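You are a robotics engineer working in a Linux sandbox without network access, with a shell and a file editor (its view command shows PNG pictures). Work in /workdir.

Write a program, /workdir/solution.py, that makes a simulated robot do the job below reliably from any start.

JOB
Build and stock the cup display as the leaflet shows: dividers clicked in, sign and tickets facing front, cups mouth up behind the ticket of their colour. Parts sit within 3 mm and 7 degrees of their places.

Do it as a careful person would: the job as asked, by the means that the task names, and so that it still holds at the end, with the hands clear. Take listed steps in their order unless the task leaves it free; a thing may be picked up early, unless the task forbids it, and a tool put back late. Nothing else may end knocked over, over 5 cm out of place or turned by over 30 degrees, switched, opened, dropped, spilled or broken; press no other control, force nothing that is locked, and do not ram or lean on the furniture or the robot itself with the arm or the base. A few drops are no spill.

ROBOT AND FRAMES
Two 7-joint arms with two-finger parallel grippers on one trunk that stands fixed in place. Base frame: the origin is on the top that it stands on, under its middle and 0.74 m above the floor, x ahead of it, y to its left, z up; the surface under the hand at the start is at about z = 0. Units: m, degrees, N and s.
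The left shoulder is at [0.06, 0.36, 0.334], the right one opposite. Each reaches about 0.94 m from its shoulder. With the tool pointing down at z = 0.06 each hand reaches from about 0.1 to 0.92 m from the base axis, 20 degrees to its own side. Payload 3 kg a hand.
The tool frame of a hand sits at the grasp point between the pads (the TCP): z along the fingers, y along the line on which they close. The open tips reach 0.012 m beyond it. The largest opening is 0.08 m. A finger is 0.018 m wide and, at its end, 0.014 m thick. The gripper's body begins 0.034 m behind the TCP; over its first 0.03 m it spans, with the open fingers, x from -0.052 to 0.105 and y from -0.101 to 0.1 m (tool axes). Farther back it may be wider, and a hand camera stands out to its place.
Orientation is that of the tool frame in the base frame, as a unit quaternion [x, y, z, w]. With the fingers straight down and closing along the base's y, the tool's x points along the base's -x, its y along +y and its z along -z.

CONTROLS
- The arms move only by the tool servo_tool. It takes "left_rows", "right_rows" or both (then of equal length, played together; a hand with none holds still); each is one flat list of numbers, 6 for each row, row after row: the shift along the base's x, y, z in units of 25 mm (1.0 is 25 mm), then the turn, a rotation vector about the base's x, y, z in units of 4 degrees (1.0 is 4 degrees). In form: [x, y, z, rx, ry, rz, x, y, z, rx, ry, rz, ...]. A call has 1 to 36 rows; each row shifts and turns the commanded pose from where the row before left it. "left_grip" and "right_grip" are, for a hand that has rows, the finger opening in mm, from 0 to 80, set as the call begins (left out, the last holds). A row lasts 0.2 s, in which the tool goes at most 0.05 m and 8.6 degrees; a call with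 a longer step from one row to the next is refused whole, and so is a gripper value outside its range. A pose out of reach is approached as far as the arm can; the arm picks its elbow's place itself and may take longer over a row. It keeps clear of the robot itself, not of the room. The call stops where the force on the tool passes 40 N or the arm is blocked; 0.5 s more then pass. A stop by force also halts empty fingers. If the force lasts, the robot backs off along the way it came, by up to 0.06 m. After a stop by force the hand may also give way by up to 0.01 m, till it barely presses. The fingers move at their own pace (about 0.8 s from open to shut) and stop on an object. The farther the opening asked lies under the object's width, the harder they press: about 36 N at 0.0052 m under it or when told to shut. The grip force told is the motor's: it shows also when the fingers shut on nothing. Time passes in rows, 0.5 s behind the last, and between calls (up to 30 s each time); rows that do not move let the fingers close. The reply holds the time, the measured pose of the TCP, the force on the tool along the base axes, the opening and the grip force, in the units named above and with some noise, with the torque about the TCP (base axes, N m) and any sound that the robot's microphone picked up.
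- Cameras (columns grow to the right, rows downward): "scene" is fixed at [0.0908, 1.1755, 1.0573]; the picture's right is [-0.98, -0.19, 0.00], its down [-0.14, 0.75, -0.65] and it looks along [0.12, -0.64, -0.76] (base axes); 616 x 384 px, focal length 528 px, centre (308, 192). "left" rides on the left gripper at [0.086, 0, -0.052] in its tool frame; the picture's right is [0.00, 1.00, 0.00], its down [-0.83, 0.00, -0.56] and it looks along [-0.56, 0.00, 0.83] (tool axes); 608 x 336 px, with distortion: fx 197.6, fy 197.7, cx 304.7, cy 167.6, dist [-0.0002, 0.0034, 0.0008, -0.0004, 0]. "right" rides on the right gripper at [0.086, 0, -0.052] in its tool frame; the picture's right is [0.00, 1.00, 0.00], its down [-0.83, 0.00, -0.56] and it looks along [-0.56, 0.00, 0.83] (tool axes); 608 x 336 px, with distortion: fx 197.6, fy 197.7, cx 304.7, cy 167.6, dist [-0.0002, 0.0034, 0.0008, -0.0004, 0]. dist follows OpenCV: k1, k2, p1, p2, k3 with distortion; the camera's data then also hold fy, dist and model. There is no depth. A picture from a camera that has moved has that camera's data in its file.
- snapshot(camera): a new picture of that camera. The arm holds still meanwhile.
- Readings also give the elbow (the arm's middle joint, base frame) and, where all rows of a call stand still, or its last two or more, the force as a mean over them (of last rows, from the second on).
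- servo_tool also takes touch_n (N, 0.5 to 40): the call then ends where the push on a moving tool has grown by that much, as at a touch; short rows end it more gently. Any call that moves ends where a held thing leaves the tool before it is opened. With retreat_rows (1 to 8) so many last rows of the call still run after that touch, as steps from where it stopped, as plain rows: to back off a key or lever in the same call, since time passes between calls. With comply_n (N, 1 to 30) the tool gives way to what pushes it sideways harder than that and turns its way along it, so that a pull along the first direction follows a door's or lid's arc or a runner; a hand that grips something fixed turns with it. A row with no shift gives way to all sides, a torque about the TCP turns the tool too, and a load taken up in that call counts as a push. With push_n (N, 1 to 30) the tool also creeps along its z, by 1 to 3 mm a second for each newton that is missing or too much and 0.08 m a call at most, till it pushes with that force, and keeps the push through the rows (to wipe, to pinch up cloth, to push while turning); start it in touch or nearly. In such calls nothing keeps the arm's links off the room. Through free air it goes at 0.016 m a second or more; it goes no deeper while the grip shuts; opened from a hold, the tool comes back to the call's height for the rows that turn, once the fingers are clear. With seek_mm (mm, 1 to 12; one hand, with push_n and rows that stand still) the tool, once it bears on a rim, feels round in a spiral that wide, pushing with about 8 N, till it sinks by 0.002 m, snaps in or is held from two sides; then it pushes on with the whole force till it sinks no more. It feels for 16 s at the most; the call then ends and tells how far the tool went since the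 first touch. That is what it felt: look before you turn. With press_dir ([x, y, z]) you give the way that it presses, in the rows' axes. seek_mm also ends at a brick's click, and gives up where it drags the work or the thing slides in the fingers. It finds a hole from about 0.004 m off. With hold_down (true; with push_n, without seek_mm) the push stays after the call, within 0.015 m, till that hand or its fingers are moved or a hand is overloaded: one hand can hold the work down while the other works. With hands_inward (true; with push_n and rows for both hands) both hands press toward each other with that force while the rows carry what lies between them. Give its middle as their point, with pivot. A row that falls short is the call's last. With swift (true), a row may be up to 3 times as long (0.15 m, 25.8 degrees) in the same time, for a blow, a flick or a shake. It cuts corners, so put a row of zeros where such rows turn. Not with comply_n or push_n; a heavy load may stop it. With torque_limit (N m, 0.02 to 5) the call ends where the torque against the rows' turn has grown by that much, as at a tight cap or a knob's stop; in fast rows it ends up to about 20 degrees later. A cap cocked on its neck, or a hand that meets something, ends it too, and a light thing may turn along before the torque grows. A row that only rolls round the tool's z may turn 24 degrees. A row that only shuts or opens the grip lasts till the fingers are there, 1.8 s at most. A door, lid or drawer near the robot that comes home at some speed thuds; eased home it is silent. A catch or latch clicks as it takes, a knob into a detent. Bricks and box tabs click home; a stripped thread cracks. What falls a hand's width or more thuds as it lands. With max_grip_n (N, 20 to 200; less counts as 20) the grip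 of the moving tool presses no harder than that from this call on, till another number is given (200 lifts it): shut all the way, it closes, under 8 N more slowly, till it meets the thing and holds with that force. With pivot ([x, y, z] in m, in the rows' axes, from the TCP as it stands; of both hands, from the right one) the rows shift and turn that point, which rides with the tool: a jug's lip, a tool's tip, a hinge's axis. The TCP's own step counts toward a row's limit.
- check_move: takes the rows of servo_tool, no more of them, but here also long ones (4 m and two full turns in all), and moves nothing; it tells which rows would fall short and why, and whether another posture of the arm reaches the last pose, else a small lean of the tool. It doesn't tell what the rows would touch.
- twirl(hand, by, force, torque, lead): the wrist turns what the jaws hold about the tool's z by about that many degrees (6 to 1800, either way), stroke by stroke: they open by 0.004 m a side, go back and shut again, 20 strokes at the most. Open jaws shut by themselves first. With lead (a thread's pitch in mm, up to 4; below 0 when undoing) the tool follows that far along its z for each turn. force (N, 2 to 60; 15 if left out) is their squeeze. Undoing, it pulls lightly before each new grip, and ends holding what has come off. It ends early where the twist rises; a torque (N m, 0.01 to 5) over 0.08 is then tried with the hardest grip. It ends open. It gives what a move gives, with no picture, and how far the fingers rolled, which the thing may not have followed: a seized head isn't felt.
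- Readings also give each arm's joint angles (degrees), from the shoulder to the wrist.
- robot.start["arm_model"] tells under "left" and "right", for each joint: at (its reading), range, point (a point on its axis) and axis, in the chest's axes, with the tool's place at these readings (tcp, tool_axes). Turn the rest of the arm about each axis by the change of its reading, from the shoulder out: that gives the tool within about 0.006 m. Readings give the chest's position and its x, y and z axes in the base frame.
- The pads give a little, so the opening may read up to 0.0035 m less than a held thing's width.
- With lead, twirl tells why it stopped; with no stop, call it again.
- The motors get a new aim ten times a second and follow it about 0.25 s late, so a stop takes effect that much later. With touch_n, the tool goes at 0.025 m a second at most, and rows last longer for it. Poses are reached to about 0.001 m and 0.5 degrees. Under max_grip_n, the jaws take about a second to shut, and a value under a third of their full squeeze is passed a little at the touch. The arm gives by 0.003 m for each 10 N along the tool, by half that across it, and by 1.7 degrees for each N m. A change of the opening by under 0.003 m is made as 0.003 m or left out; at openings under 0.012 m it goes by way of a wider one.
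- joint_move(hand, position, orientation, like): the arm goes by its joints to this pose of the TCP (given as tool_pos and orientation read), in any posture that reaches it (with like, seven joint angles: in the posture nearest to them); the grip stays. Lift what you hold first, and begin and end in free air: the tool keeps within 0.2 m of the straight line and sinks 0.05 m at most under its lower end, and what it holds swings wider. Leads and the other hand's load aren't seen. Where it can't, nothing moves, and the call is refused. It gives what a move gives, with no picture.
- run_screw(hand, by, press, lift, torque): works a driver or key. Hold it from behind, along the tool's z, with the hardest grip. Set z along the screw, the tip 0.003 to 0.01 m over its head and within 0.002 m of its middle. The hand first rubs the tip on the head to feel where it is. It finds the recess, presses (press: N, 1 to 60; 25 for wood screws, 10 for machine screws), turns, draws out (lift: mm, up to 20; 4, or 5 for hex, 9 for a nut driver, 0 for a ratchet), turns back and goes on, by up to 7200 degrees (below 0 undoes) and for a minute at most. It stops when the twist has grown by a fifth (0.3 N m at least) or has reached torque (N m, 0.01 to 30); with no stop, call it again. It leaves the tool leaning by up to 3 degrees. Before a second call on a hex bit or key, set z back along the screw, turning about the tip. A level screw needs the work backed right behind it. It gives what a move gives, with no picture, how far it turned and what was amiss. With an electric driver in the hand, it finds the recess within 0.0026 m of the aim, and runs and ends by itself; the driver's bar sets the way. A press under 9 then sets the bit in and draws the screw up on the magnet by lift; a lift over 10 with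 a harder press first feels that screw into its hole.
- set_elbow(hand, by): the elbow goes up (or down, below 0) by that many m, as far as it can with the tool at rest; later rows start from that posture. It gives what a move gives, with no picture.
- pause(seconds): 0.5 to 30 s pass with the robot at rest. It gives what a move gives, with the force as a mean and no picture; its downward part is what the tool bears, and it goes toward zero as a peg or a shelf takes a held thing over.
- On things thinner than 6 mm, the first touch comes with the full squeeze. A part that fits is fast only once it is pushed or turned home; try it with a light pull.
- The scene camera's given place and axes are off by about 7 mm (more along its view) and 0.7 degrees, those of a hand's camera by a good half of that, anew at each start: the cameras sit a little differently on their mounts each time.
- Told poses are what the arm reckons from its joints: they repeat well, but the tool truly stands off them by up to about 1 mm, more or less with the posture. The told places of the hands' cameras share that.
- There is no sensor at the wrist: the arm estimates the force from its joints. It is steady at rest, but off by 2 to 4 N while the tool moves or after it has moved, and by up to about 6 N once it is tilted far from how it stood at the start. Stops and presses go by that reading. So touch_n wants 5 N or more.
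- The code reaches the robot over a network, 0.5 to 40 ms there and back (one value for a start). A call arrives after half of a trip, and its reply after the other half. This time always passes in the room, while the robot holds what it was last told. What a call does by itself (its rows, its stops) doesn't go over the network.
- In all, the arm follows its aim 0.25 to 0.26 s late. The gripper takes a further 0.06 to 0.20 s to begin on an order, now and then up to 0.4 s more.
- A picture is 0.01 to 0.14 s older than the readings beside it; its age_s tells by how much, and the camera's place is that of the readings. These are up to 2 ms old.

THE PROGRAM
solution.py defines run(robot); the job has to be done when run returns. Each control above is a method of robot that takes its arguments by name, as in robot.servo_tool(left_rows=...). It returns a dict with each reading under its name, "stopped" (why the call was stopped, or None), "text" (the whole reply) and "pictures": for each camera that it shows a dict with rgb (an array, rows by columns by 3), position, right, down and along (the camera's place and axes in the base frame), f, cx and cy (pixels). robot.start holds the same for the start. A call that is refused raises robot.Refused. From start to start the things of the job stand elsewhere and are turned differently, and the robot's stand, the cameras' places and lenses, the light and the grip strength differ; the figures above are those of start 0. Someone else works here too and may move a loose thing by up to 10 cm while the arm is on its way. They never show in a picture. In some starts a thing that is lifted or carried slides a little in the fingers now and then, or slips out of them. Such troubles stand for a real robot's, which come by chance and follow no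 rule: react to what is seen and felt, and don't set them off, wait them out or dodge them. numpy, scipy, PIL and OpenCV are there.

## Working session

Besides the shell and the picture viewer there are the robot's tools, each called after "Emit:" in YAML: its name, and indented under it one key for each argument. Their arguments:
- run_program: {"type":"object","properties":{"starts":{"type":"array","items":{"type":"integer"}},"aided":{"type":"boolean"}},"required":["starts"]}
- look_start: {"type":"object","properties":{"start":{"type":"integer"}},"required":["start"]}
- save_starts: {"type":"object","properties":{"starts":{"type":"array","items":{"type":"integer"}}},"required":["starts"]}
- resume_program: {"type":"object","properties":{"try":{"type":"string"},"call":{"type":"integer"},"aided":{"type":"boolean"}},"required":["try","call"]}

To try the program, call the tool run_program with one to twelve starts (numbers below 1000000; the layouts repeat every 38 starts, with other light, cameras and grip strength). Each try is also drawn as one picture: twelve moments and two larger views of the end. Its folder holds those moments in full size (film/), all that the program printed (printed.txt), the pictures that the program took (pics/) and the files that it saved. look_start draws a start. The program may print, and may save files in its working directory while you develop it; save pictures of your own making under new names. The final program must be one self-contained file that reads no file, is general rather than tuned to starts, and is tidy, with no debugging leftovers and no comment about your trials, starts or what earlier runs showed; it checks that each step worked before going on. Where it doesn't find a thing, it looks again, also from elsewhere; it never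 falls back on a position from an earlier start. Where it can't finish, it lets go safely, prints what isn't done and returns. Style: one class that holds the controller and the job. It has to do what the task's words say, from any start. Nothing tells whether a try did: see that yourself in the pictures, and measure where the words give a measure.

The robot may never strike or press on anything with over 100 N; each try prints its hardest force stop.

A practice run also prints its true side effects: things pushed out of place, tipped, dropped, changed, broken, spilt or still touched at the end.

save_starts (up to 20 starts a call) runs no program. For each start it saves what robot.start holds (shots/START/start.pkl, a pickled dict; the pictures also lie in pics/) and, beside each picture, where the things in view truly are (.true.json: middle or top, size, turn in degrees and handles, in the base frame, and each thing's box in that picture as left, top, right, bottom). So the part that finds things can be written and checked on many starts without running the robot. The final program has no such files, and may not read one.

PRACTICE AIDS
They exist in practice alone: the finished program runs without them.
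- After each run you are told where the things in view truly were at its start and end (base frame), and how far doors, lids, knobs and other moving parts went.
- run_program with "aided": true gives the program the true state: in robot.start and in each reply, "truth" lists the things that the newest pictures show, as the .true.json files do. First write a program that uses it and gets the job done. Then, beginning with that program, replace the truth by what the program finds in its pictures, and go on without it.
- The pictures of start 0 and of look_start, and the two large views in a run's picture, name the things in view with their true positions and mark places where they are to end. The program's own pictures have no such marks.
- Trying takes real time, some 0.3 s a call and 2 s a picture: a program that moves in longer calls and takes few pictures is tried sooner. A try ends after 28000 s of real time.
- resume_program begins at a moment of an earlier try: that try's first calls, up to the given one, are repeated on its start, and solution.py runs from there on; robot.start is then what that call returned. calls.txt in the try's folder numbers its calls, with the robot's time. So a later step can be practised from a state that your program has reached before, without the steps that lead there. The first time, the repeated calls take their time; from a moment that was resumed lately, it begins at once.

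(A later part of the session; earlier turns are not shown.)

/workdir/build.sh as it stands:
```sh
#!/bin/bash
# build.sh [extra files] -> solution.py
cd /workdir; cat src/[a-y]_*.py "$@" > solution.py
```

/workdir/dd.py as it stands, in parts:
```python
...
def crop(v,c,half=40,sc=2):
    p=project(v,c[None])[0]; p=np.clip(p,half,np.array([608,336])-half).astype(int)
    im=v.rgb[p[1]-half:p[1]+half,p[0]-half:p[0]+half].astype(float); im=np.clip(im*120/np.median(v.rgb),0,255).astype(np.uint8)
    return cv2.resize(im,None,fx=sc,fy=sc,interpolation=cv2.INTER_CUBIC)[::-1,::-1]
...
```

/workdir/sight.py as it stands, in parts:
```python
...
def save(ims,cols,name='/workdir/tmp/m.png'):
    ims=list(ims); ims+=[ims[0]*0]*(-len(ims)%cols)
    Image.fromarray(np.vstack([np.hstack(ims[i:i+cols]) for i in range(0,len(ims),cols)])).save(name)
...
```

Emit:
resume_program:
  try: "072_start213"
  call: 134
  aided: true

```text
start 213: the program ran to its end; ended at 200 s after 8 calls; force stops 0; side effects: none; picture: runs/075_start213/film.png
truly, at the start (base frame, m): front stop middle [0.159, 0.141, 0.03], turned -66.0 degrees; red price ticket middle [0.143, 0.059, 0.023], turned -66.0 degrees; small red cup middle [0.338, 0.062, 0.03], turned -91.0 degrees; small red cup middle [0.455, -0.035, 0.03], turned -113.0 degrees; front stop middle [0.186, 0.079, 0.03], turned -66.0 degrees; yellow price ticket middle [0.17, -0.003, 0.023], turned -66.0 degrees; small yellow cup middle [0.316, -0.033, 0.03], turned -69.0 degrees; small yellow cup middle [0.496, 0.254, 0.03], turned -92.0 degrees; front stop middle [0.214, 0.017, 0.03], turned -66.0 degrees; green price ticket middle [0.115, 0.121, 0.023], turned -66.0 degrees; small green cup middle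 [0.35, 0.148, 0.03], turned -40.0 degrees; small green cup middle [0.459, 0.16, 0.03], turned 75.0 degrees; header sign middle [0.47, 0.508, 0.08], turned -89.0 degrees; lane divider middle [0.201, 0.497, 0.023], turned -84.0 degrees; lane divider middle [0.324, 0.557, 0.023], turned -96.0 degrees; lane divider middle [0.324, 0.606, 0.023], turned -100.0 degrees
truly, at the end (base frame, m): front stop middle [0.159, 0.141, 0.03], turned -66.0 degrees; red price ticket middle [0.143, 0.059, 0.023], turned -66.0 degrees; small red cup middle [0.338, 0.062, 0.03], turned -91.0 degrees; small red cup middle [0.455, -0.035, 0.03], turned -113.0 degrees; front stop middle [0.186, 0.079, 0.03], turned -66.0 degrees; yellow price ticket middle [0.17, -0.003, 0.023], turned -66.0 degrees; small yellow cup middle [0.316, -0.033, 0.03], turned -69.0 degrees; small yellow cup middle [0.496, 0.254, 0.03], turned -92.0 degrees; front stop middle [0.214, 0.017, 0.03], turned -66.0 degrees; green price ticket middle [0.115, 0.121, 0.023], turned -66.0 degrees; small green cup middle [0.35, 0.148, 0.03], turned -40.0 degrees; small green cup middle [0.459, 0.16, 0.03], turned 75.0 degrees; header sign middle [0.47, 0.508, 0.08], turned -89.0 degrees; lane divider middle [0.201, 0.497, 0.023], turned -84.0 degrees; lane divider middle [0.324, 0.557, 0.023], turned -96.0 degrees; lane divider middle [0.324, 0.606, 0.023], turned -100.0 degrees
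free: False [323.6 227.2  56.9] [-1.1, -2.0, 8.7] None
    front stop [0.159 0.141 0.03 ] -66.0 0
    red price ticket [0.143 0.059 0.023] -66.0 0
    front stop [0.186 0.079 0.03 ] -66.0 0
    yellow price ticket [ 0.17  -0.003  0.023] -66.0 0
    front stop [0.214 0.017 0.03 ] -66.0 0
    green price ticket [0.115 0.121 0.023] -66.0 0
    header sign [0.47  0.508 0.08 ] -89.0 2
    lane divider [0.201 0.497 0.023] -84.0 0
    lane divider [0.324 0.557 0.023] -96.0 0
    lane divider [0.324 0.606 0.023] -100.0 0
```

```bash
cd /workdir && ./build.sh z_run.py && cp solution.py tmp/final_076.py && diff tmp/final_072.py solution.py | grep -c '^[<>]' && tail -4 solution.py && python3 -c "import solution"
```

```text
20


def run(robot):
    CupDisplay(robot).run()
```

Emit:
run_program:
  starts: [224,225,226,227,228,229,230,231,232,233]

```text
start 224: the program ran to its end; ended at 1248 s after 812 calls; force stops 0; side effects: none; picture: runs/076_start224/film.png
truly, at the start (base frame, m): front stop middle [0.158, 0.222, 0.03], turned -70.0 degrees; red price ticket middle [0.136, 0.141, 0.023], turned -70.0 degrees; small red cup middle [0.348, 0.162, 0.03], turned -89.0 degrees; small red cup middle [0.455, 0.052, 0.03], turned -145.0 degrees; front stop middle [0.181, 0.158, 0.03], turned -70.0 degrees; yellow price ticket middle [0.16, 0.077, 0.023], turned -70.0 degrees; small yellow cup middle [0.334, 0.044, 0.03], turned -174.0 degrees; small yellow cup middle [0.466, 0.362, 0.03], turned -53.0 degrees; front stop middle [0.205, 0.094, 0.03], turned -70.0 degrees; green price ticket middle [0.113, 0.205, 0.023], turned -70.0 degrees; small green cup middle [0.35, 0.248, 0.03], turned -40.0 degrees; small green cup middle [0.489,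 0.24, 0.03], turned 151.0 degrees; header sign middle [0.47, 0.568, 0.08], turned -94.0 degrees; lane divider middle [0.345, 0.676, 0.023], turned -89.0 degrees; lane divider middle [0.279, 0.784, 0.023], turned -104.0 degrees; lantern post middle [0.441, -0.078, 0.079], turned 90.0 degrees
truly, at the end (base frame, m): front stop middle [0.226, 0.5, 0.031], turned -90.0 degrees; red price ticket middle [0.204, 0.5, 0.024], turned -90.0 degrees; small red cup middle [0.266, 0.498, 0.036], turned -17.0 degrees; small red cup middle [0.337, 0.499, 0.036], turned -46.0 degrees; front stop middle [0.226, 0.36, 0.031], turned -90.0 degrees; yellow price ticket middle [0.204, 0.43, 0.024], turned -90.0 degrees; small yellow cup middle [0.336, 0.43, 0.036], turned -171.0 degrees; small yellow cup middle [0.268, 0.431, 0.036], turned -23.0 degrees; front stop middle [0.226, 0.43, 0.031], turned -90.0 degrees; green price ticket middle [0.204, 0.36, 0.024], turned -90.0 degrees; small green cup middle [0.267, 0.36, 0.036], turned -161.0 degrees; small green cup middle [0.338, 0.36, 0.036], turned -119.0 degrees; header sign middle [0.381, 0.431, 0.081], turned -90.0 degrees; lane divider middle [0.302, 0.535, 0.029], turned -90.0 degrees; lane divider middle [0.302, 0.465, 0.029], turned -90.0 degrees; lane divider middle [0.302, 0.395, 0.029], turned -90.0 degrees
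Setback: the left arm was stopped on its way.
The display is built and stocked.

start 225: the program ran to its end; ended at 1187 s after 822 calls; force stops 1, the hardest at 42 N; side effects: none; picture: runs/076_start225/film.png
truly, at the start (base frame, m): front stop middle [0.254, -0.187, 0.03], turned -84.0 degrees; red price ticket middle [0.214, -0.259, 0.023], turned -84.0 degrees; small red cup middle [0.35, -0.24, 0.03], turned -90.0 degrees; small red cup middle [0.448, -0.37, 0.03], turned -103.0 degrees; front stop middle [0.261, -0.254, 0.03], turned -84.0 degrees; yellow price ticket middle [0.221, -0.327, 0.023], turned -84.0 degrees; small yellow cup middle [0.347, -0.328, 0.03], turned -58.0 degrees; small yellow cup middle [0.44, -0.12, 0.03], turned -90.0 degrees; front stop middle [0.269, -0.322, 0.03], turned -84.0 degrees; green price ticket middle [0.206, -0.192, 0.023], turned -84.0 degrees; small green cup middle [0.35, -0.152, 0.03], turned -40.0 degrees; small green cup middle [0.442, -0.24, 0.03], turned -65.0 degrees; header sign middle [0.51, 0.28, 0.08], turned -106.0 degrees; lane divider middle [0.274, 0.219, 0.023], turned -99.0 degrees; lane divider middle [0.284, 0.262, 0.023], turned -88.0 degrees; lane divider middle [0.333, 0.309, 0.023], turned -101.0 degrees
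truly, at the end (base frame, m): front stop middle [0.226, -0.04, 0.031], turned -90.0 degrees; red price ticket middle [0.204, 0.1, 0.024], turned -90.0 degrees; small red cup middle [0.267, 0.1, 0.036], turned -90.0 degrees; small red cup middle [0.337, 0.1, 0.036], turned 138.0 degrees; front stop middle [0.226, 0.1, 0.031], turned -90.0 degrees; yellow price ticket middle [0.204, 0.03, 0.024], turned -90.0 degrees; small yellow cup middle [0.267, 0.03, 0.036], turned -178.0 degrees; small yellow cup middle [0.337, 0.03, 0.036], turned 149.0 degrees; front stop middle [0.226, 0.03, 0.031], turned -90.0 degrees; green price ticket middle [0.204, -0.04, 0.024], turned -90.0 degrees; small green cup middle [0.267, -0.04, 0.036], turned -162.0 degrees; small green cup middle [0.337, -0.039, 0.036], turned 174.0 degrees; header sign middle [0.381, 0.029, 0.081], turned -90.0 degrees; lane divider middle [0.302, -0.005, 0.029], turned -90.0 degrees; lane divider middle [0.302, 0.135, 0.029], turned -90.0 degrees; lane divider middle [0.302, 0.065, 0.029], turned -90.0 degrees
Setback: a divider did not click in.
Setback: the left hand missed a cup.
The display is built and stocked.

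start 226: the program ran to its end; ended at 973 s after 647 calls; force stops 0; side effects: none; picture: runs/076_start226/film.png
truly, at the start (base frame, m): front stop middle [0.231, -0.175, 0.03], turned -85.0 degrees; red price ticket middle [0.189, -0.247, 0.023], turned -85.0 degrees; small red cup middle [0.35, -0.24, 0.03], turned -90.0 degrees; small red cup middle [0.464, -0.334, 0.03], turned -100.0 degrees; front stop middle [0.237, -0.243, 0.03], turned -85.0 degrees; yellow price ticket middle [0.195, -0.315, 0.023], turned -85.0 degrees; small yellow cup middle [0.333, -0.37, 0.03], turned -76.0 degrees; small yellow cup middle [0.463, -0.102, 0.03], turned -83.0 degrees; front stop middle [0.243, -0.311, 0.03], turned -85.0 degrees; green price ticket middle [0.183, -0.18, 0.023], turned -85.0 degrees; small green cup middle [0.35, -0.152, 0.03], turned -40.0 degrees; small green cup middle [0.458, -0.212, 0.03], turned -67.0 degrees; header sign middle [0.445, 0.332, 0.08], turned -87.0 degrees; lane divider middle [0.168, 0.178, 0.023], turned -89.0 degrees; lane divider middle [0.224, 0.255, 0.023], turned -71.0 degrees; lane divider middle [0.295, 0.318, 0.023], turned -88.0 degrees
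truly, at the end (base frame, m): front stop middle [0.226, 0.1, 0.031], turned -90.0 degrees; red price ticket middle [0.204, 0.1, 0.024], turned -90.0 degrees; small red cup middle [0.267, 0.1, 0.036], turned -90.0 degrees; small red cup middle [0.338, 0.1, 0.036], turned 139.0 degrees; front stop middle [0.226, 0.031, 0.031], turned -90.0 degrees; yellow price ticket middle [0.204, 0.03, 0.024], turned -90.0 degrees; small yellow cup middle [0.267, 0.03, 0.036], turned 163.0 degrees; small yellow cup middle [0.337, 0.03, 0.036], turned 156.0 degrees; front stop middle [0.226, -0.04, 0.031], turned -90.0 degrees; green price ticket middle [0.204, -0.04, 0.024], turned -90.0 degrees; small green cup middle [0.267, -0.04, 0.036], turned -162.0 degrees; small green cup middle [0.338, -0.039, 0.036], turned 171.0 degrees; header sign middle [0.381, 0.03, 0.081], turned -90.0 degrees; lane divider middle [0.302, -0.075, 0.029], turned -90.0 degrees; lane divider middle [0.302, -0.005, 0.029], turned -90.0 degrees; lane divider middle [0.302, 0.065, 0.029], turned -90.0 degrees
Setback: the left hand missed a cup.
The display is built and stocked.

start 227: the program ran to its end; ended at 973 s after 649 calls; force stops 0; side effects: none; picture: runs/076_start227/film.png
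truly, at the start (base frame, m): front stop middle [0.248, -0.177, 0.03], turned -93.0 degrees; red price ticket middle [0.197, -0.242, 0.023], turned -93.0 degrees; small red cup middle [0.35, -0.24, 0.03], turned -90.0 degrees; small red cup middle [0.454, -0.359, 0.03], turned -114.0 degrees; front stop middle [0.245, -0.245, 0.03], turned -93.0 degrees; yellow price ticket middle [0.193, -0.31, 0.023], turned -93.0 degrees; small yellow cup middle [0.344, -0.348, 0.03], turned -83.0 degrees; small yellow cup middle [0.458, -0.065, 0.03], turned -75.0 degrees; front stop middle [0.241, -0.313, 0.03], turned -93.0 degrees; green price ticket middle [0.2, -0.174, 0.023], turned -93.0 degrees; small green cup middle [0.335, -0.152, 0.03], turned -43.0 degrees; small green cup middle [0.446, -0.263, 0.03], turned -67.0 degrees; header sign middle [0.447, 0.322, 0.08], turned -112.0 degrees; lane divider middle [0.2, 0.198, 0.023], turned -82.0 degrees; lane divider middle [0.281, 0.258, 0.023], turned -106.0 degrees; lane divider middle [0.273, 0.314, 0.023], turned -85.0 degrees
truly, at the end (base frame, m): front stop middle [0.226, 0.1, 0.031], turned -90.0 degrees; red price ticket middle [0.204, 0.101, 0.024], turned -90.0 degrees; small red cup middle [0.267, 0.1, 0.036], turned -91.0 degrees; small red cup middle [0.337, 0.099, 0.036], turned 128.0 degrees; front stop middle [0.226, 0.031, 0.031], turned -90.0 degrees; yellow price ticket middle [0.204, 0.03, 0.024], turned -90.0 degrees; small yellow cup middle [0.267, 0.03, 0.036], turned 157.0 degrees; small yellow cup middle [0.338, 0.03, 0.036], turned 166.0 degrees; front stop middle [0.225, -0.04, 0.031], turned -90.0 degrees; green price ticket middle [0.204, -0.04, 0.024], turned -90.0 degrees; small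 green cup middle [0.268, -0.04, 0.036], turned -162.0 degrees; small green cup middle [0.337, -0.039, 0.036], turned 171.0 degrees; header sign middle [0.381, 0.03, 0.081], turned -90.0 degrees; lane divider middle [0.302, 0.065, 0.029], turned -90.0 degrees; lane divider middle [0.301, -0.075, 0.029], turned -90.0 degrees; lane divider middle [0.302, -0.005, 0.029], turned -90.0 degrees
The display is built and stocked.

start 228: the program ran to its end; ended at 1045 s after 678 calls; force stops 0; side effects: none; picture: runs/076_start228/film.png
truly, at the start (base frame, m): front stop middle [0.183, 0.147, 0.03], turned -62.0 degrees; red price ticket middle [0.172, 0.065, 0.023], turned -62.0 degrees; small red cup middle [0.35, 0.06, 0.03], turned -90.0 degrees; small red cup middle [0.536, 0.076, 0.03], turned -97.0 degrees; front stop middle [0.214, 0.087, 0.03], turned -62.0 degrees; yellow price ticket middle [0.203, 0.004, 0.023], turned -62.0 degrees; small yellow cup middle [0.352, -0.035, 0.03], turned -78.0 degrees; small yellow cup middle [0.445, 0.187, 0.03], turned -99.0 degrees; front stop middle [0.246, 0.027, 0.03], turned -62.0 degrees; green price ticket middle [0.14, 0.125, 0.023], turned -62.0 degrees; small green cup middle [0.35, 0.148, 0.03], turned -40.0 degrees; small green cup middle [0.442, 0.056, 0.03], turned -76.0 degrees; header sign middle [0.447, 0.523, 0.08], turned -86.0 degrees; lane divider middle [0.312, 0.508, 0.023], turned -80.0 degrees; lane divider middle [0.205, 0.578, 0.023], turned -91.0 degrees; lane divider middle [0.267, 0.62, 0.023], turned -93.0 degrees
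truly, at the end (base frame, m): front stop middle [0.226, 0.329, 0.031], turned -90.0 degrees; red price ticket middle [0.204, 0.399, 0.024], turned -90.0 degrees; small red cup middle [0.267, 0.401, 0.036], turned 150.0 degrees; small red cup middle [0.337, 0.401, 0.036], turned -38.0 degrees; front stop middle [0.226, 0.26, 0.031], turned -90.0 degrees; yellow price ticket middle [0.204, 0.329, 0.024], turned -90.0 degrees; small yellow cup middle [0.267, 0.33, 0.036], turned 164.0 degrees; small yellow cup middle [0.337, 0.331, 0.036], turned -10.0 degrees; front stop middle [0.226, 0.4, 0.031], turned -90.0 degrees; green price ticket middle [0.204, 0.26, 0.024], turned -90.0 degrees; small green cup middle [0.267, 0.261, 0.036], turned -160.0 degrees; small green cup middle [0.337, 0.261, 0.036], turned 165.0 degrees; header sign middle [0.381, 0.33, 0.081], turned -90.0 degrees; lane divider middle [0.302, 0.435, 0.029], turned -90.0 degrees; lane divider middle [0.302, 0.295, 0.029], turned -90.0 degrees; lane divider middle [0.303, 0.225, 0.029], turned -90.0 degrees
Setback: the right hand missed a cup.
The display is built and stocked.

start 229: the program ran to its end; ended at 1014 s after 640 calls; force stops 0; side effects: none; picture: runs/076_start229/film.png
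truly, at the start (base frame, m): small red cup middle [0.35, 0.06, 0.03], turned -90.0 degrees; small red cup middle [0.554, 0.011, 0.03], turned -121.0 degrees; front stop middle [0.196, 0.049, 0.03], turned -58.0 degrees; yellow price ticket middle [0.191, -0.034, 0.023], turned -58.0 degrees; small yellow cup middle [0.317, -0.059, 0.03], turned -81.0 degrees; small yellow cup middle [0.448, 0.215, 0.03], turned -93.0 degrees; front stop middle [0.232, -0.008, 0.03], turned -58.0 degrees; small green cup middle [0.35, 0.148, 0.03], turned -40.0 degrees; small green cup middle [0.512, 0.116, 0.03], turned -55.0 degrees; header sign middle [0.429, 0.627, 0.08], turned -78.0 degrees; lane divider middle [0.222, 0.487, 0.023], turned -90.0 degrees; lane divider middle [0.288, 0.541, 0.023], turned -89.0 degrees; lane divider middle [0.266, 0.6, 0.004], turned 86.0 degrees; lane divider middle [0.214, 0.66, 0.023], turned -82.0 degrees; header holder middle [0.431, 0.627, 0.009], turned -78.0 degrees; cup display leaflet middle [0.613, 0.427, 0.133], turned -93.0 degrees
truly, at the end (base frame, m): front stop middle [0.226, 0.329, 0.031], turned -90.0 degrees; red price ticket middle [0.204, 0.399, 0.024], turned -90.0 degrees; small red cup middle [0.268, 0.4, 0.036], turned 150.0 degrees; small red cup middle [0.338, 0.4, 0.036], turned 179.0 degrees; front stop middle [0.226, 0.259, 0.031], turned -90.0 degrees; yellow price ticket middle [0.204, 0.329, 0.024], turned -90.0 degrees; small yellow cup middle [0.267, 0.33, 0.036], turned 161.0 degrees; small yellow cup middle [0.337, 0.331, 0.036], turned 143.0 degrees; front stop middle [0.226, 0.4, 0.031], turned -90.0 degrees; green price ticket middle [0.204, 0.259, 0.024], turned -90.0 degrees; small green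 cup middle [0.267, 0.261, 0.036], turned -160.0 degrees; small green cup middle [0.336, 0.259, 0.036], turned -173.0 degrees; header sign middle [0.381, 0.33, 0.081], turned -90.0 degrees; lane divider middle [0.302, 0.365, 0.029], turned -90.0 degrees; lane divider middle [0.302, 0.295, 0.029], turned -90.0 degrees; lane divider middle [0.302, 0.435, 0.029], turned -90.0 degrees
The display is built and stocked.

start 230: the program ran to its end; ended at 1588 s after 1172 calls; force stops 0; side effects: none; picture: runs/076_start230/film.png
truly, at the start (base frame, m): front stop middle [0.179, 0.136, 0.03], turned -96.0 degrees; red price ticket middle [0.124, 0.073, 0.023], turned -96.0 degrees; small red cup middle [0.336, 0.057, 0.03], turned -87.0 degrees; small red cup middle [0.562, 0.087, 0.03], turned -109.0 degrees; front stop middle [0.172, 0.068, 0.03], turned -96.0 degrees; yellow price ticket middle [0.117, 0.006, 0.023], turned -96.0 degrees; small yellow cup middle [0.33, -0.044, 0.03], turned -94.0 degrees; small yellow cup middle [0.453, 0.155, 0.03], turned -87.0 degrees; front stop middle [0.165, 0.001, 0.03], turned -96.0 degrees; green price ticket middle [0.132, 0.141, 0.023], turned -96.0 degrees; small green cup middle [0.318, 0.145, 0.03], turned -37.0 degrees; small green cup middle [0.46, 0.019, 0.03], turned -76.0 degrees; header sign middle [0.434, 0.598, 0.08], turned -97.0 degrees; lane divider middle [0.192, 0.504, 0.023], turned -72.0 degrees; lane divider middle [0.307, 0.571, 0.023], turned -87.0 degrees; lane divider middle [0.302, 0.617, 0.023], turned -98.0 degrees
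truly, at the end (base frame, m): front stop middle [0.226, 0.26, 0.031], turned -90.0 degrees; red price ticket middle [0.456, 0.243, 0.018], turned 91.0 degrees; small red cup middle [0.267, 0.4, 0.036], turned 153.0 degrees; small red cup middle [0.562, 0.087, 0.03], turned -109.0 degrees; front stop middle [0.226, 0.33, 0.031], turned -90.0 degrees; yellow price ticket middle [0.204, 0.33, 0.024], turned -90.0 degrees; small yellow cup middle [0.267, 0.331, 0.036], turned 146.0 degrees; small yellow cup middle [0.453, 0.155, 0.03], turned -87.0 degrees; front stop middle [0.21, 0.398, 0.021], turned -113.0 degrees; green price ticket middle [0.204, 0.26, 0.024], turned -90.0 degrees; small green cup middle [0.318, 0.145, 0.03], turned -37.0 degrees; small green cup middle [0.391, -0.04, 0.03], turned -76.0 degrees; header sign middle [0.434, 0.598, 0.08], turned -97.0 degrees; lane divider middle [0.302, 0.435, 0.029], turned -90.0 degrees; lane divider middle [0.302, 0.365, 0.029], turned -90.0 degrees; lane divider middle [0.302, 0.295, 0.029], turned -90.0 degrees
Setback: the ticket did not find its slot.
Setback: a ticket slipped out of the right hand.
Setback: the ticket did not find its slot.
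Setback: the ticket did not find its slot.
Setback: the ticket did not find its slot.
Setback: the ticket did not find its slot.
Setback: the ticket did not find its slot.
Setback: the ticket did not find its slot.
Setback: the right hand missed a cup.
Stopping: the setbacks do not end.
Not done: red ticket, green cup, red cup, yellow cup, green cup, sign.

start 231: the program ran to its end; ended at 1097 s after 719 calls; force stops 1, the hardest at 40 N; side effects: none; picture: runs/076_start231/film.png
truly, at the start (base frame, m): front stop middle [0.215, -0.101, 0.03], turned -127.0 degrees; red price ticket middle [0.136, -0.127, 0.023], turned -127.0 degrees; small red cup middle [0.35, -0.14, 0.03], turned -90.0 degrees; small red cup middle [0.521, -0.243, 0.03], turned -93.0 degrees; front stop middle [0.174, -0.156, 0.03], turned -127.0 degrees; yellow price ticket middle [0.095, -0.182, 0.023], turned -127.0 degrees; small yellow cup middle [0.452, -0.024, 0.03], turned -112.0 degrees; green price ticket middle [0.176, -0.073, 0.023], turned -127.0 degrees; small green cup middle [0.348, -0.052, 0.03], turned -43.0 degrees; small green cup middle [0.446, -0.13, 0.03], turned -92.0 degrees; header sign middle [0.454, 0.43, 0.08], turned -74.0 degrees; lane divider middle [0.262, 0.294, 0.004], turned -88.0 degrees; lane divider middle [0.275, 0.359, 0.023], turned -90.0 degrees; lane divider middle [0.298, 0.389, 0.023], turned -92.0 degrees; lane divider middle [0.296, 0.467, 0.023], turned -125.0 degrees; lantern post middle [0.441, -0.378, 0.079], turned 90.0 degrees
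truly, at the end (base frame, m): front stop middle [0.226, 0.2, 0.031], turned -90.0 degrees; red price ticket middle [0.204, 0.201, 0.024], turned -90.0 degrees; small red cup middle [0.337, 0.2, 0.036], turned 150.0 degrees; small red cup middle [0.268, 0.201, 0.036], turned 147.0 degrees; front stop middle [0.226, 0.131, 0.031], turned -90.0 degrees; yellow price ticket middle [0.204, 0.13, 0.024], turned -90.0 degrees; small yellow cup middle [0.267, 0.13, 0.036], turned -142.0 degrees; small yellow cup middle [0.336, 0.129, 0.036], turned 129.0 degrees; front stop middle [0.226, 0.061, 0.031], turned -90.0 degrees; green price ticket middle [0.203, 0.06, 0.024], turned -90.0 degrees; small green cup middle [0.267, 0.06, 0.036], turned -163.0 degrees; small green cup middle [0.337, 0.061, 0.036], turned 147.0 degrees; header sign middle [0.381, 0.129, 0.081], turned -90.0 degrees; lane divider middle [0.302, 0.235, 0.029], turned -90.0 degrees; lane divider middle [0.302, 0.095, 0.029], turned -90.0 degrees; lane divider middle [0.301, 0.025, 0.029], turned -90.0 degrees
Setback: a ticket is not where it was let go.
The display is built and stocked.

start 232: the program ran to its end; ended at 969 s after 656 calls; force stops 0; side effects: none; picture: runs/076_start232/film.png
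truly, at the start (base frame, m): front stop middle [0.239, -0.226, 0.03], turned -86.0 degrees; red price ticket middle [0.196, -0.297, 0.023], turned -86.0 degrees; small red cup middle [0.35, -0.29, 0.03], turned -90.0 degrees; small red cup middle [0.491, -0.394, 0.03], turned -87.0 degrees; front stop middle [0.244, -0.293, 0.03], turned -86.0 degrees; yellow price ticket middle [0.201, -0.365, 0.023], turned -86.0 degrees; small yellow cup middle [0.358, -0.396, 0.03], turned -70.0 degrees; small yellow cup middle [0.45, -0.177, 0.03], turned -83.0 degrees; front stop middle [0.249, -0.361, 0.03], turned -86.0 degrees; green price ticket middle [0.191, -0.229, 0.023], turned -86.0 degrees; small green cup middle [0.347, -0.203, 0.03], turned -37.0 degrees; small green cup middle [0.442, -0.29, 0.03], turned -65.0 degrees; header sign middle [0.429, 0.266, 0.08], turned -96.0 degrees; lane divider middle [0.274, 0.172, 0.023], turned -89.0 degrees; lane divider middle [0.256, 0.201, 0.023], turned -90.0 degrees; lane divider middle [0.308, 0.137, 0.023], turned -86.0 degrees
truly, at the end (base frame, m): front stop middle [0.226, 0.05, 0.031], turned -90.0 degrees; red price ticket middle [0.204, 0.05, 0.024], turned -90.0 degrees; small red cup middle [0.267, 0.051, 0.036], turned 149.0 degrees; small red cup middle [0.337, 0.05, 0.036], turned -178.0 degrees; front stop middle [0.226, -0.019, 0.031], turned -90.0 degrees; yellow price ticket middle [0.204, -0.02, 0.024], turned -90.0 degrees; small yellow cup middle [0.267, -0.019, 0.036], turned 169.0 degrees; small yellow cup middle [0.337, -0.02, 0.036], turned 160.0 degrees; front stop middle [0.226, -0.09, 0.031], turned -90.0 degrees; green price ticket middle [0.204, -0.09, 0.024], turned -90.0 degrees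; small green cup middle [0.267, -0.089, 0.036], turned -158.0 degrees; small green cup middle [0.338, -0.089, 0.036], turned 175.0 degrees; header sign middle [0.381, -0.02, 0.081], turned -90.0 degrees; lane divider middle [0.302, 0.085, 0.029], turned -90.0 degrees; lane divider middle [0.302, -0.055, 0.029], turned -90.0 degrees; lane divider middle [0.302, 0.015, 0.029], turned -90.0 degrees
Setback: the left hand missed a cup.
The display is built and stocked.

start 233: the program ran to its end; ended at 1618 s after 1196 calls; force stops 0; side effects: none; picture: runs/076_start233/film.png
truly, at the start (base frame, m): front stop middle [0.194, -0.091, 0.03], turned -94.0 degrees; red price ticket middle [0.142, -0.156, 0.023], turned -94.0 degrees; small red cup middle [0.35, -0.14, 0.03], turned -90.0 degrees; small red cup middle [0.441, -0.258, 0.03], turned -81.0 degrees; front stop middle [0.19, -0.159, 0.03], turned -94.0 degrees; yellow price ticket middle [0.138, -0.224, 0.023], turned -94.0 degrees; small yellow cup middle [0.345, -0.269, 0.03], turned -48.0 degrees; small yellow cup middle [0.457, -0.015, 0.03], turned 94.0 degrees; front stop middle [0.186, -0.227, 0.03], turned -94.0 degrees; green price ticket middle [0.146, -0.088, 0.023], turned -94.0 degrees; small green cup middle [0.524, -0.126, 0.03], turned -95.0 degrees; header sign middle [0.406, 0.435, 0.08], turned -91.0 degrees; lane divider middle [0.291, 0.3, 0.023], turned -79.0 degrees; lane divider middle [0.271, 0.359, 0.023], turned -98.0 degrees; lane divider middle [0.253, 0.406, 0.023], turned -82.0 degrees; lane divider middle [0.289, 0.468, 0.023], turned -85.0 degrees
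truly, at the end (base frame, m): front stop middle [0.226, 0.199, 0.031], turned -90.0 degrees; red price ticket middle [0.204, 0.199, 0.024], turned -90.0 degrees; small red cup middle [0.267, 0.199, 0.036], turned -90.0 degrees; small red cup middle [0.338, 0.199, 0.041], turned 165.0 degrees; front stop middle [0.226, 0.13, 0.031], turned -90.0 degrees; yellow price ticket middle [0.33, 0.203, 0.009], turned 177.0 degrees; small yellow cup middle [0.267, 0.129, 0.036], turned -78.0 degrees; small yellow cup middle [0.336, 0.13, 0.036], turned -27.0 degrees; front stop middle [0.226, 0.059, 0.031], turned -90.0 degrees; green price ticket middle [0.204, 0.059, 0.024], turned -90.0 degrees; small green cup middle [0.266, 0.06, 0.036], turned -162.0 degrees; small green cup middle [0.336, 0.06, 0.036], turned 143.0 degrees; header sign middle [0.405, 0.433, 0.08], turned -91.0 degrees; lane divider middle [0.302, 0.025, 0.029], turned -90.0 degrees; lane divider middle [0.302, 0.095, 0.029], turned -90.0 degrees; lane divider middle [0.302, 0.165, 0.029], turned -90.0 degrees
Setback: a ticket is not where it was let go.
Setback: no way to bring a ticket to its place.
Setback: no way to bring a ticket to its place.
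Setback: no way to bring a ticket to its place.
Setback: no way to bring a ticket to its place.
Setback: no way to bring a ticket to its place.
Setback: no way to bring a ticket to its place.
Setback: no way to bring a ticket to its place.
Setback: no way to bring a ticket to its place.
Setback: no way to bring a cup to its place.
Setback: the sign jams in its slot.
Stopping: the setbacks do not end.
Not done: yellow ticket, sign.
```

```bash
cd /workdir && cmp solution.py runs/076_start224/solution.py && echo "solution.py is the version that ran" && python3 - <<'EOF'
from PIL import Image, ImageDraw
import glob
S=[224,225,226,227,228,229,231,232,230,233]
tiles=[]
for s in S:
    fs=sorted(glob.glob(f'runs/076_start{s}/film/*.png'))
    im=Image.open(fs[-1]).convert('RGB').crop((120,70,560,370)).resize((572,390),Image.LANCZOS)
    ImageDraw.Draw(im).text((5,5),str(s),fill=(255,255,0))
    tiles.append(im)
m=Image.new('RGB',(572*3,390*3))
for i,t in enumerate(tiles[:8]): m.paste(t,((i%3)*572,(i//3)*390))
m.save('tmp/ends076.png')
EOF
```

```text
solution.py is the version that ran
```

View /workdir/tmp/ends076.png

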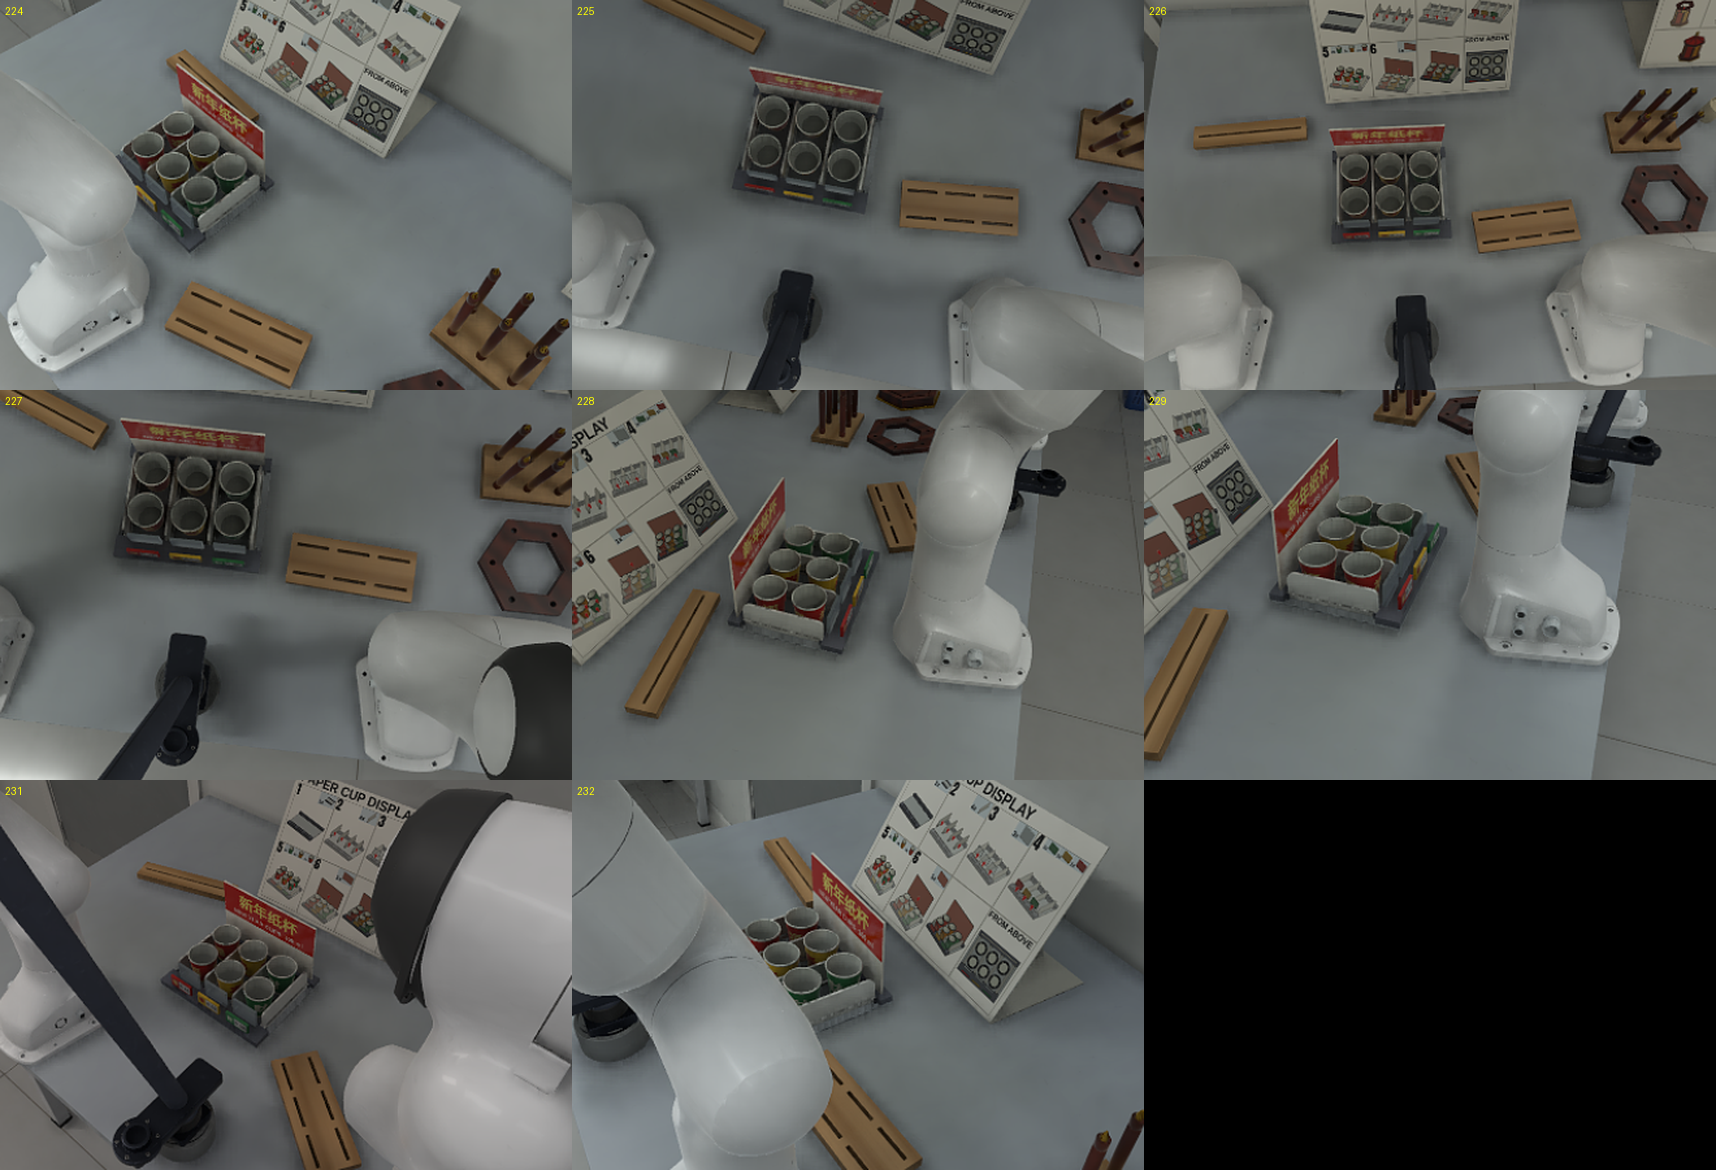

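View /workdir/runs/076_start230/film.png

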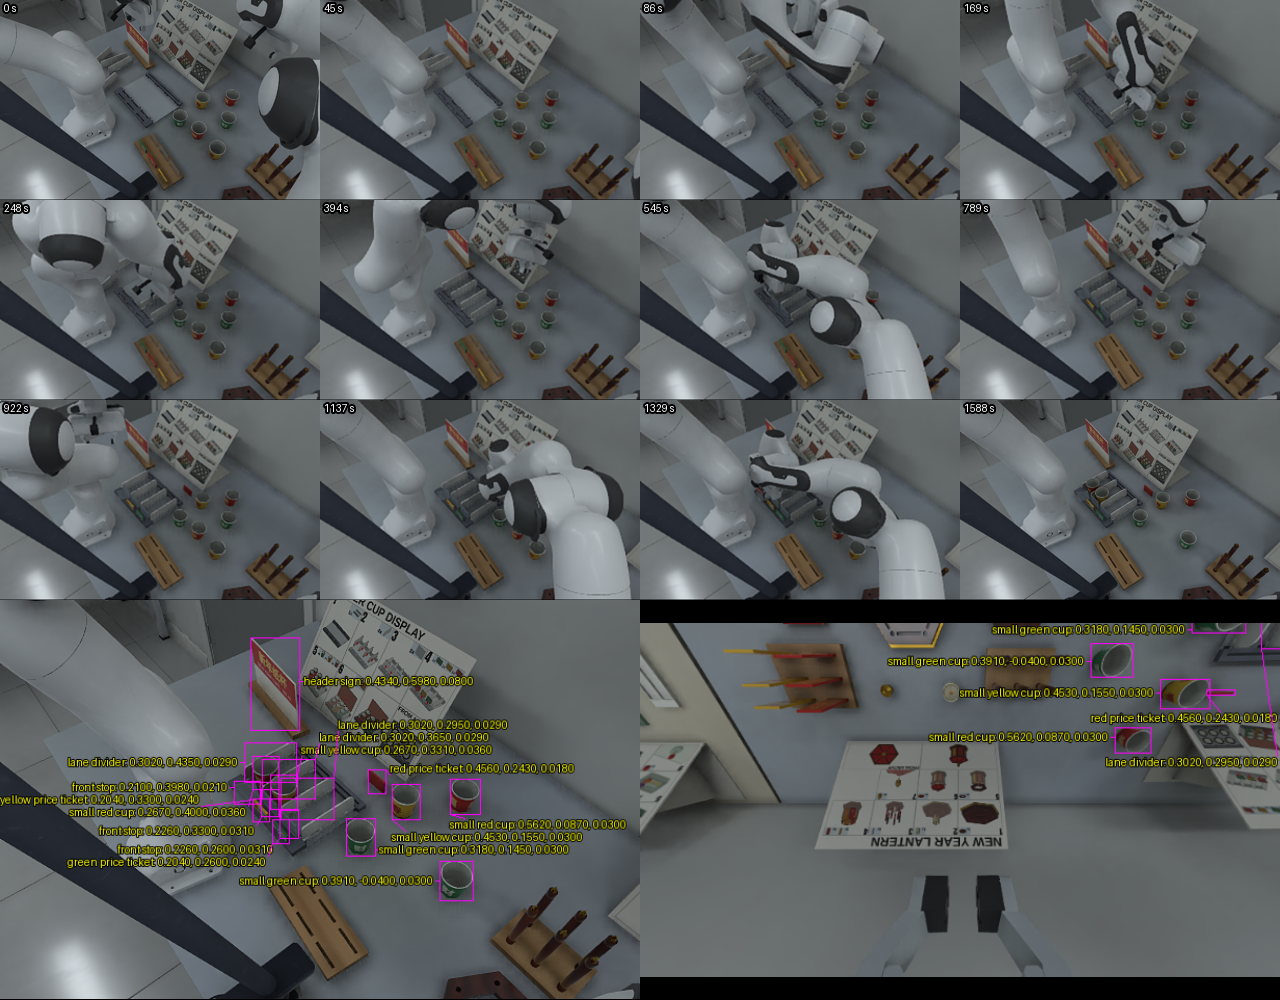

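View /workdir/runs/076_start233/film.png

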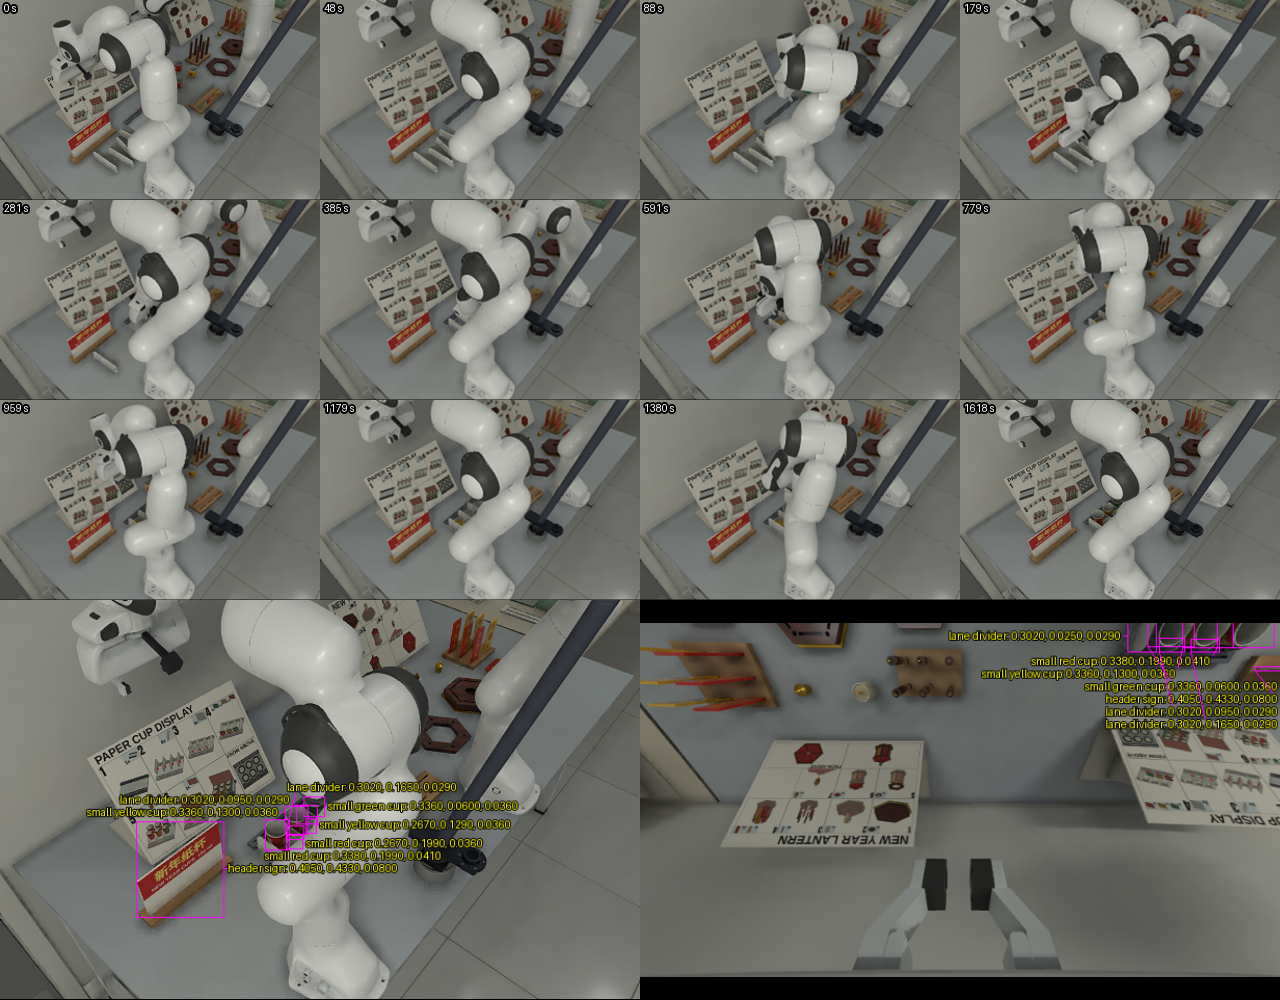

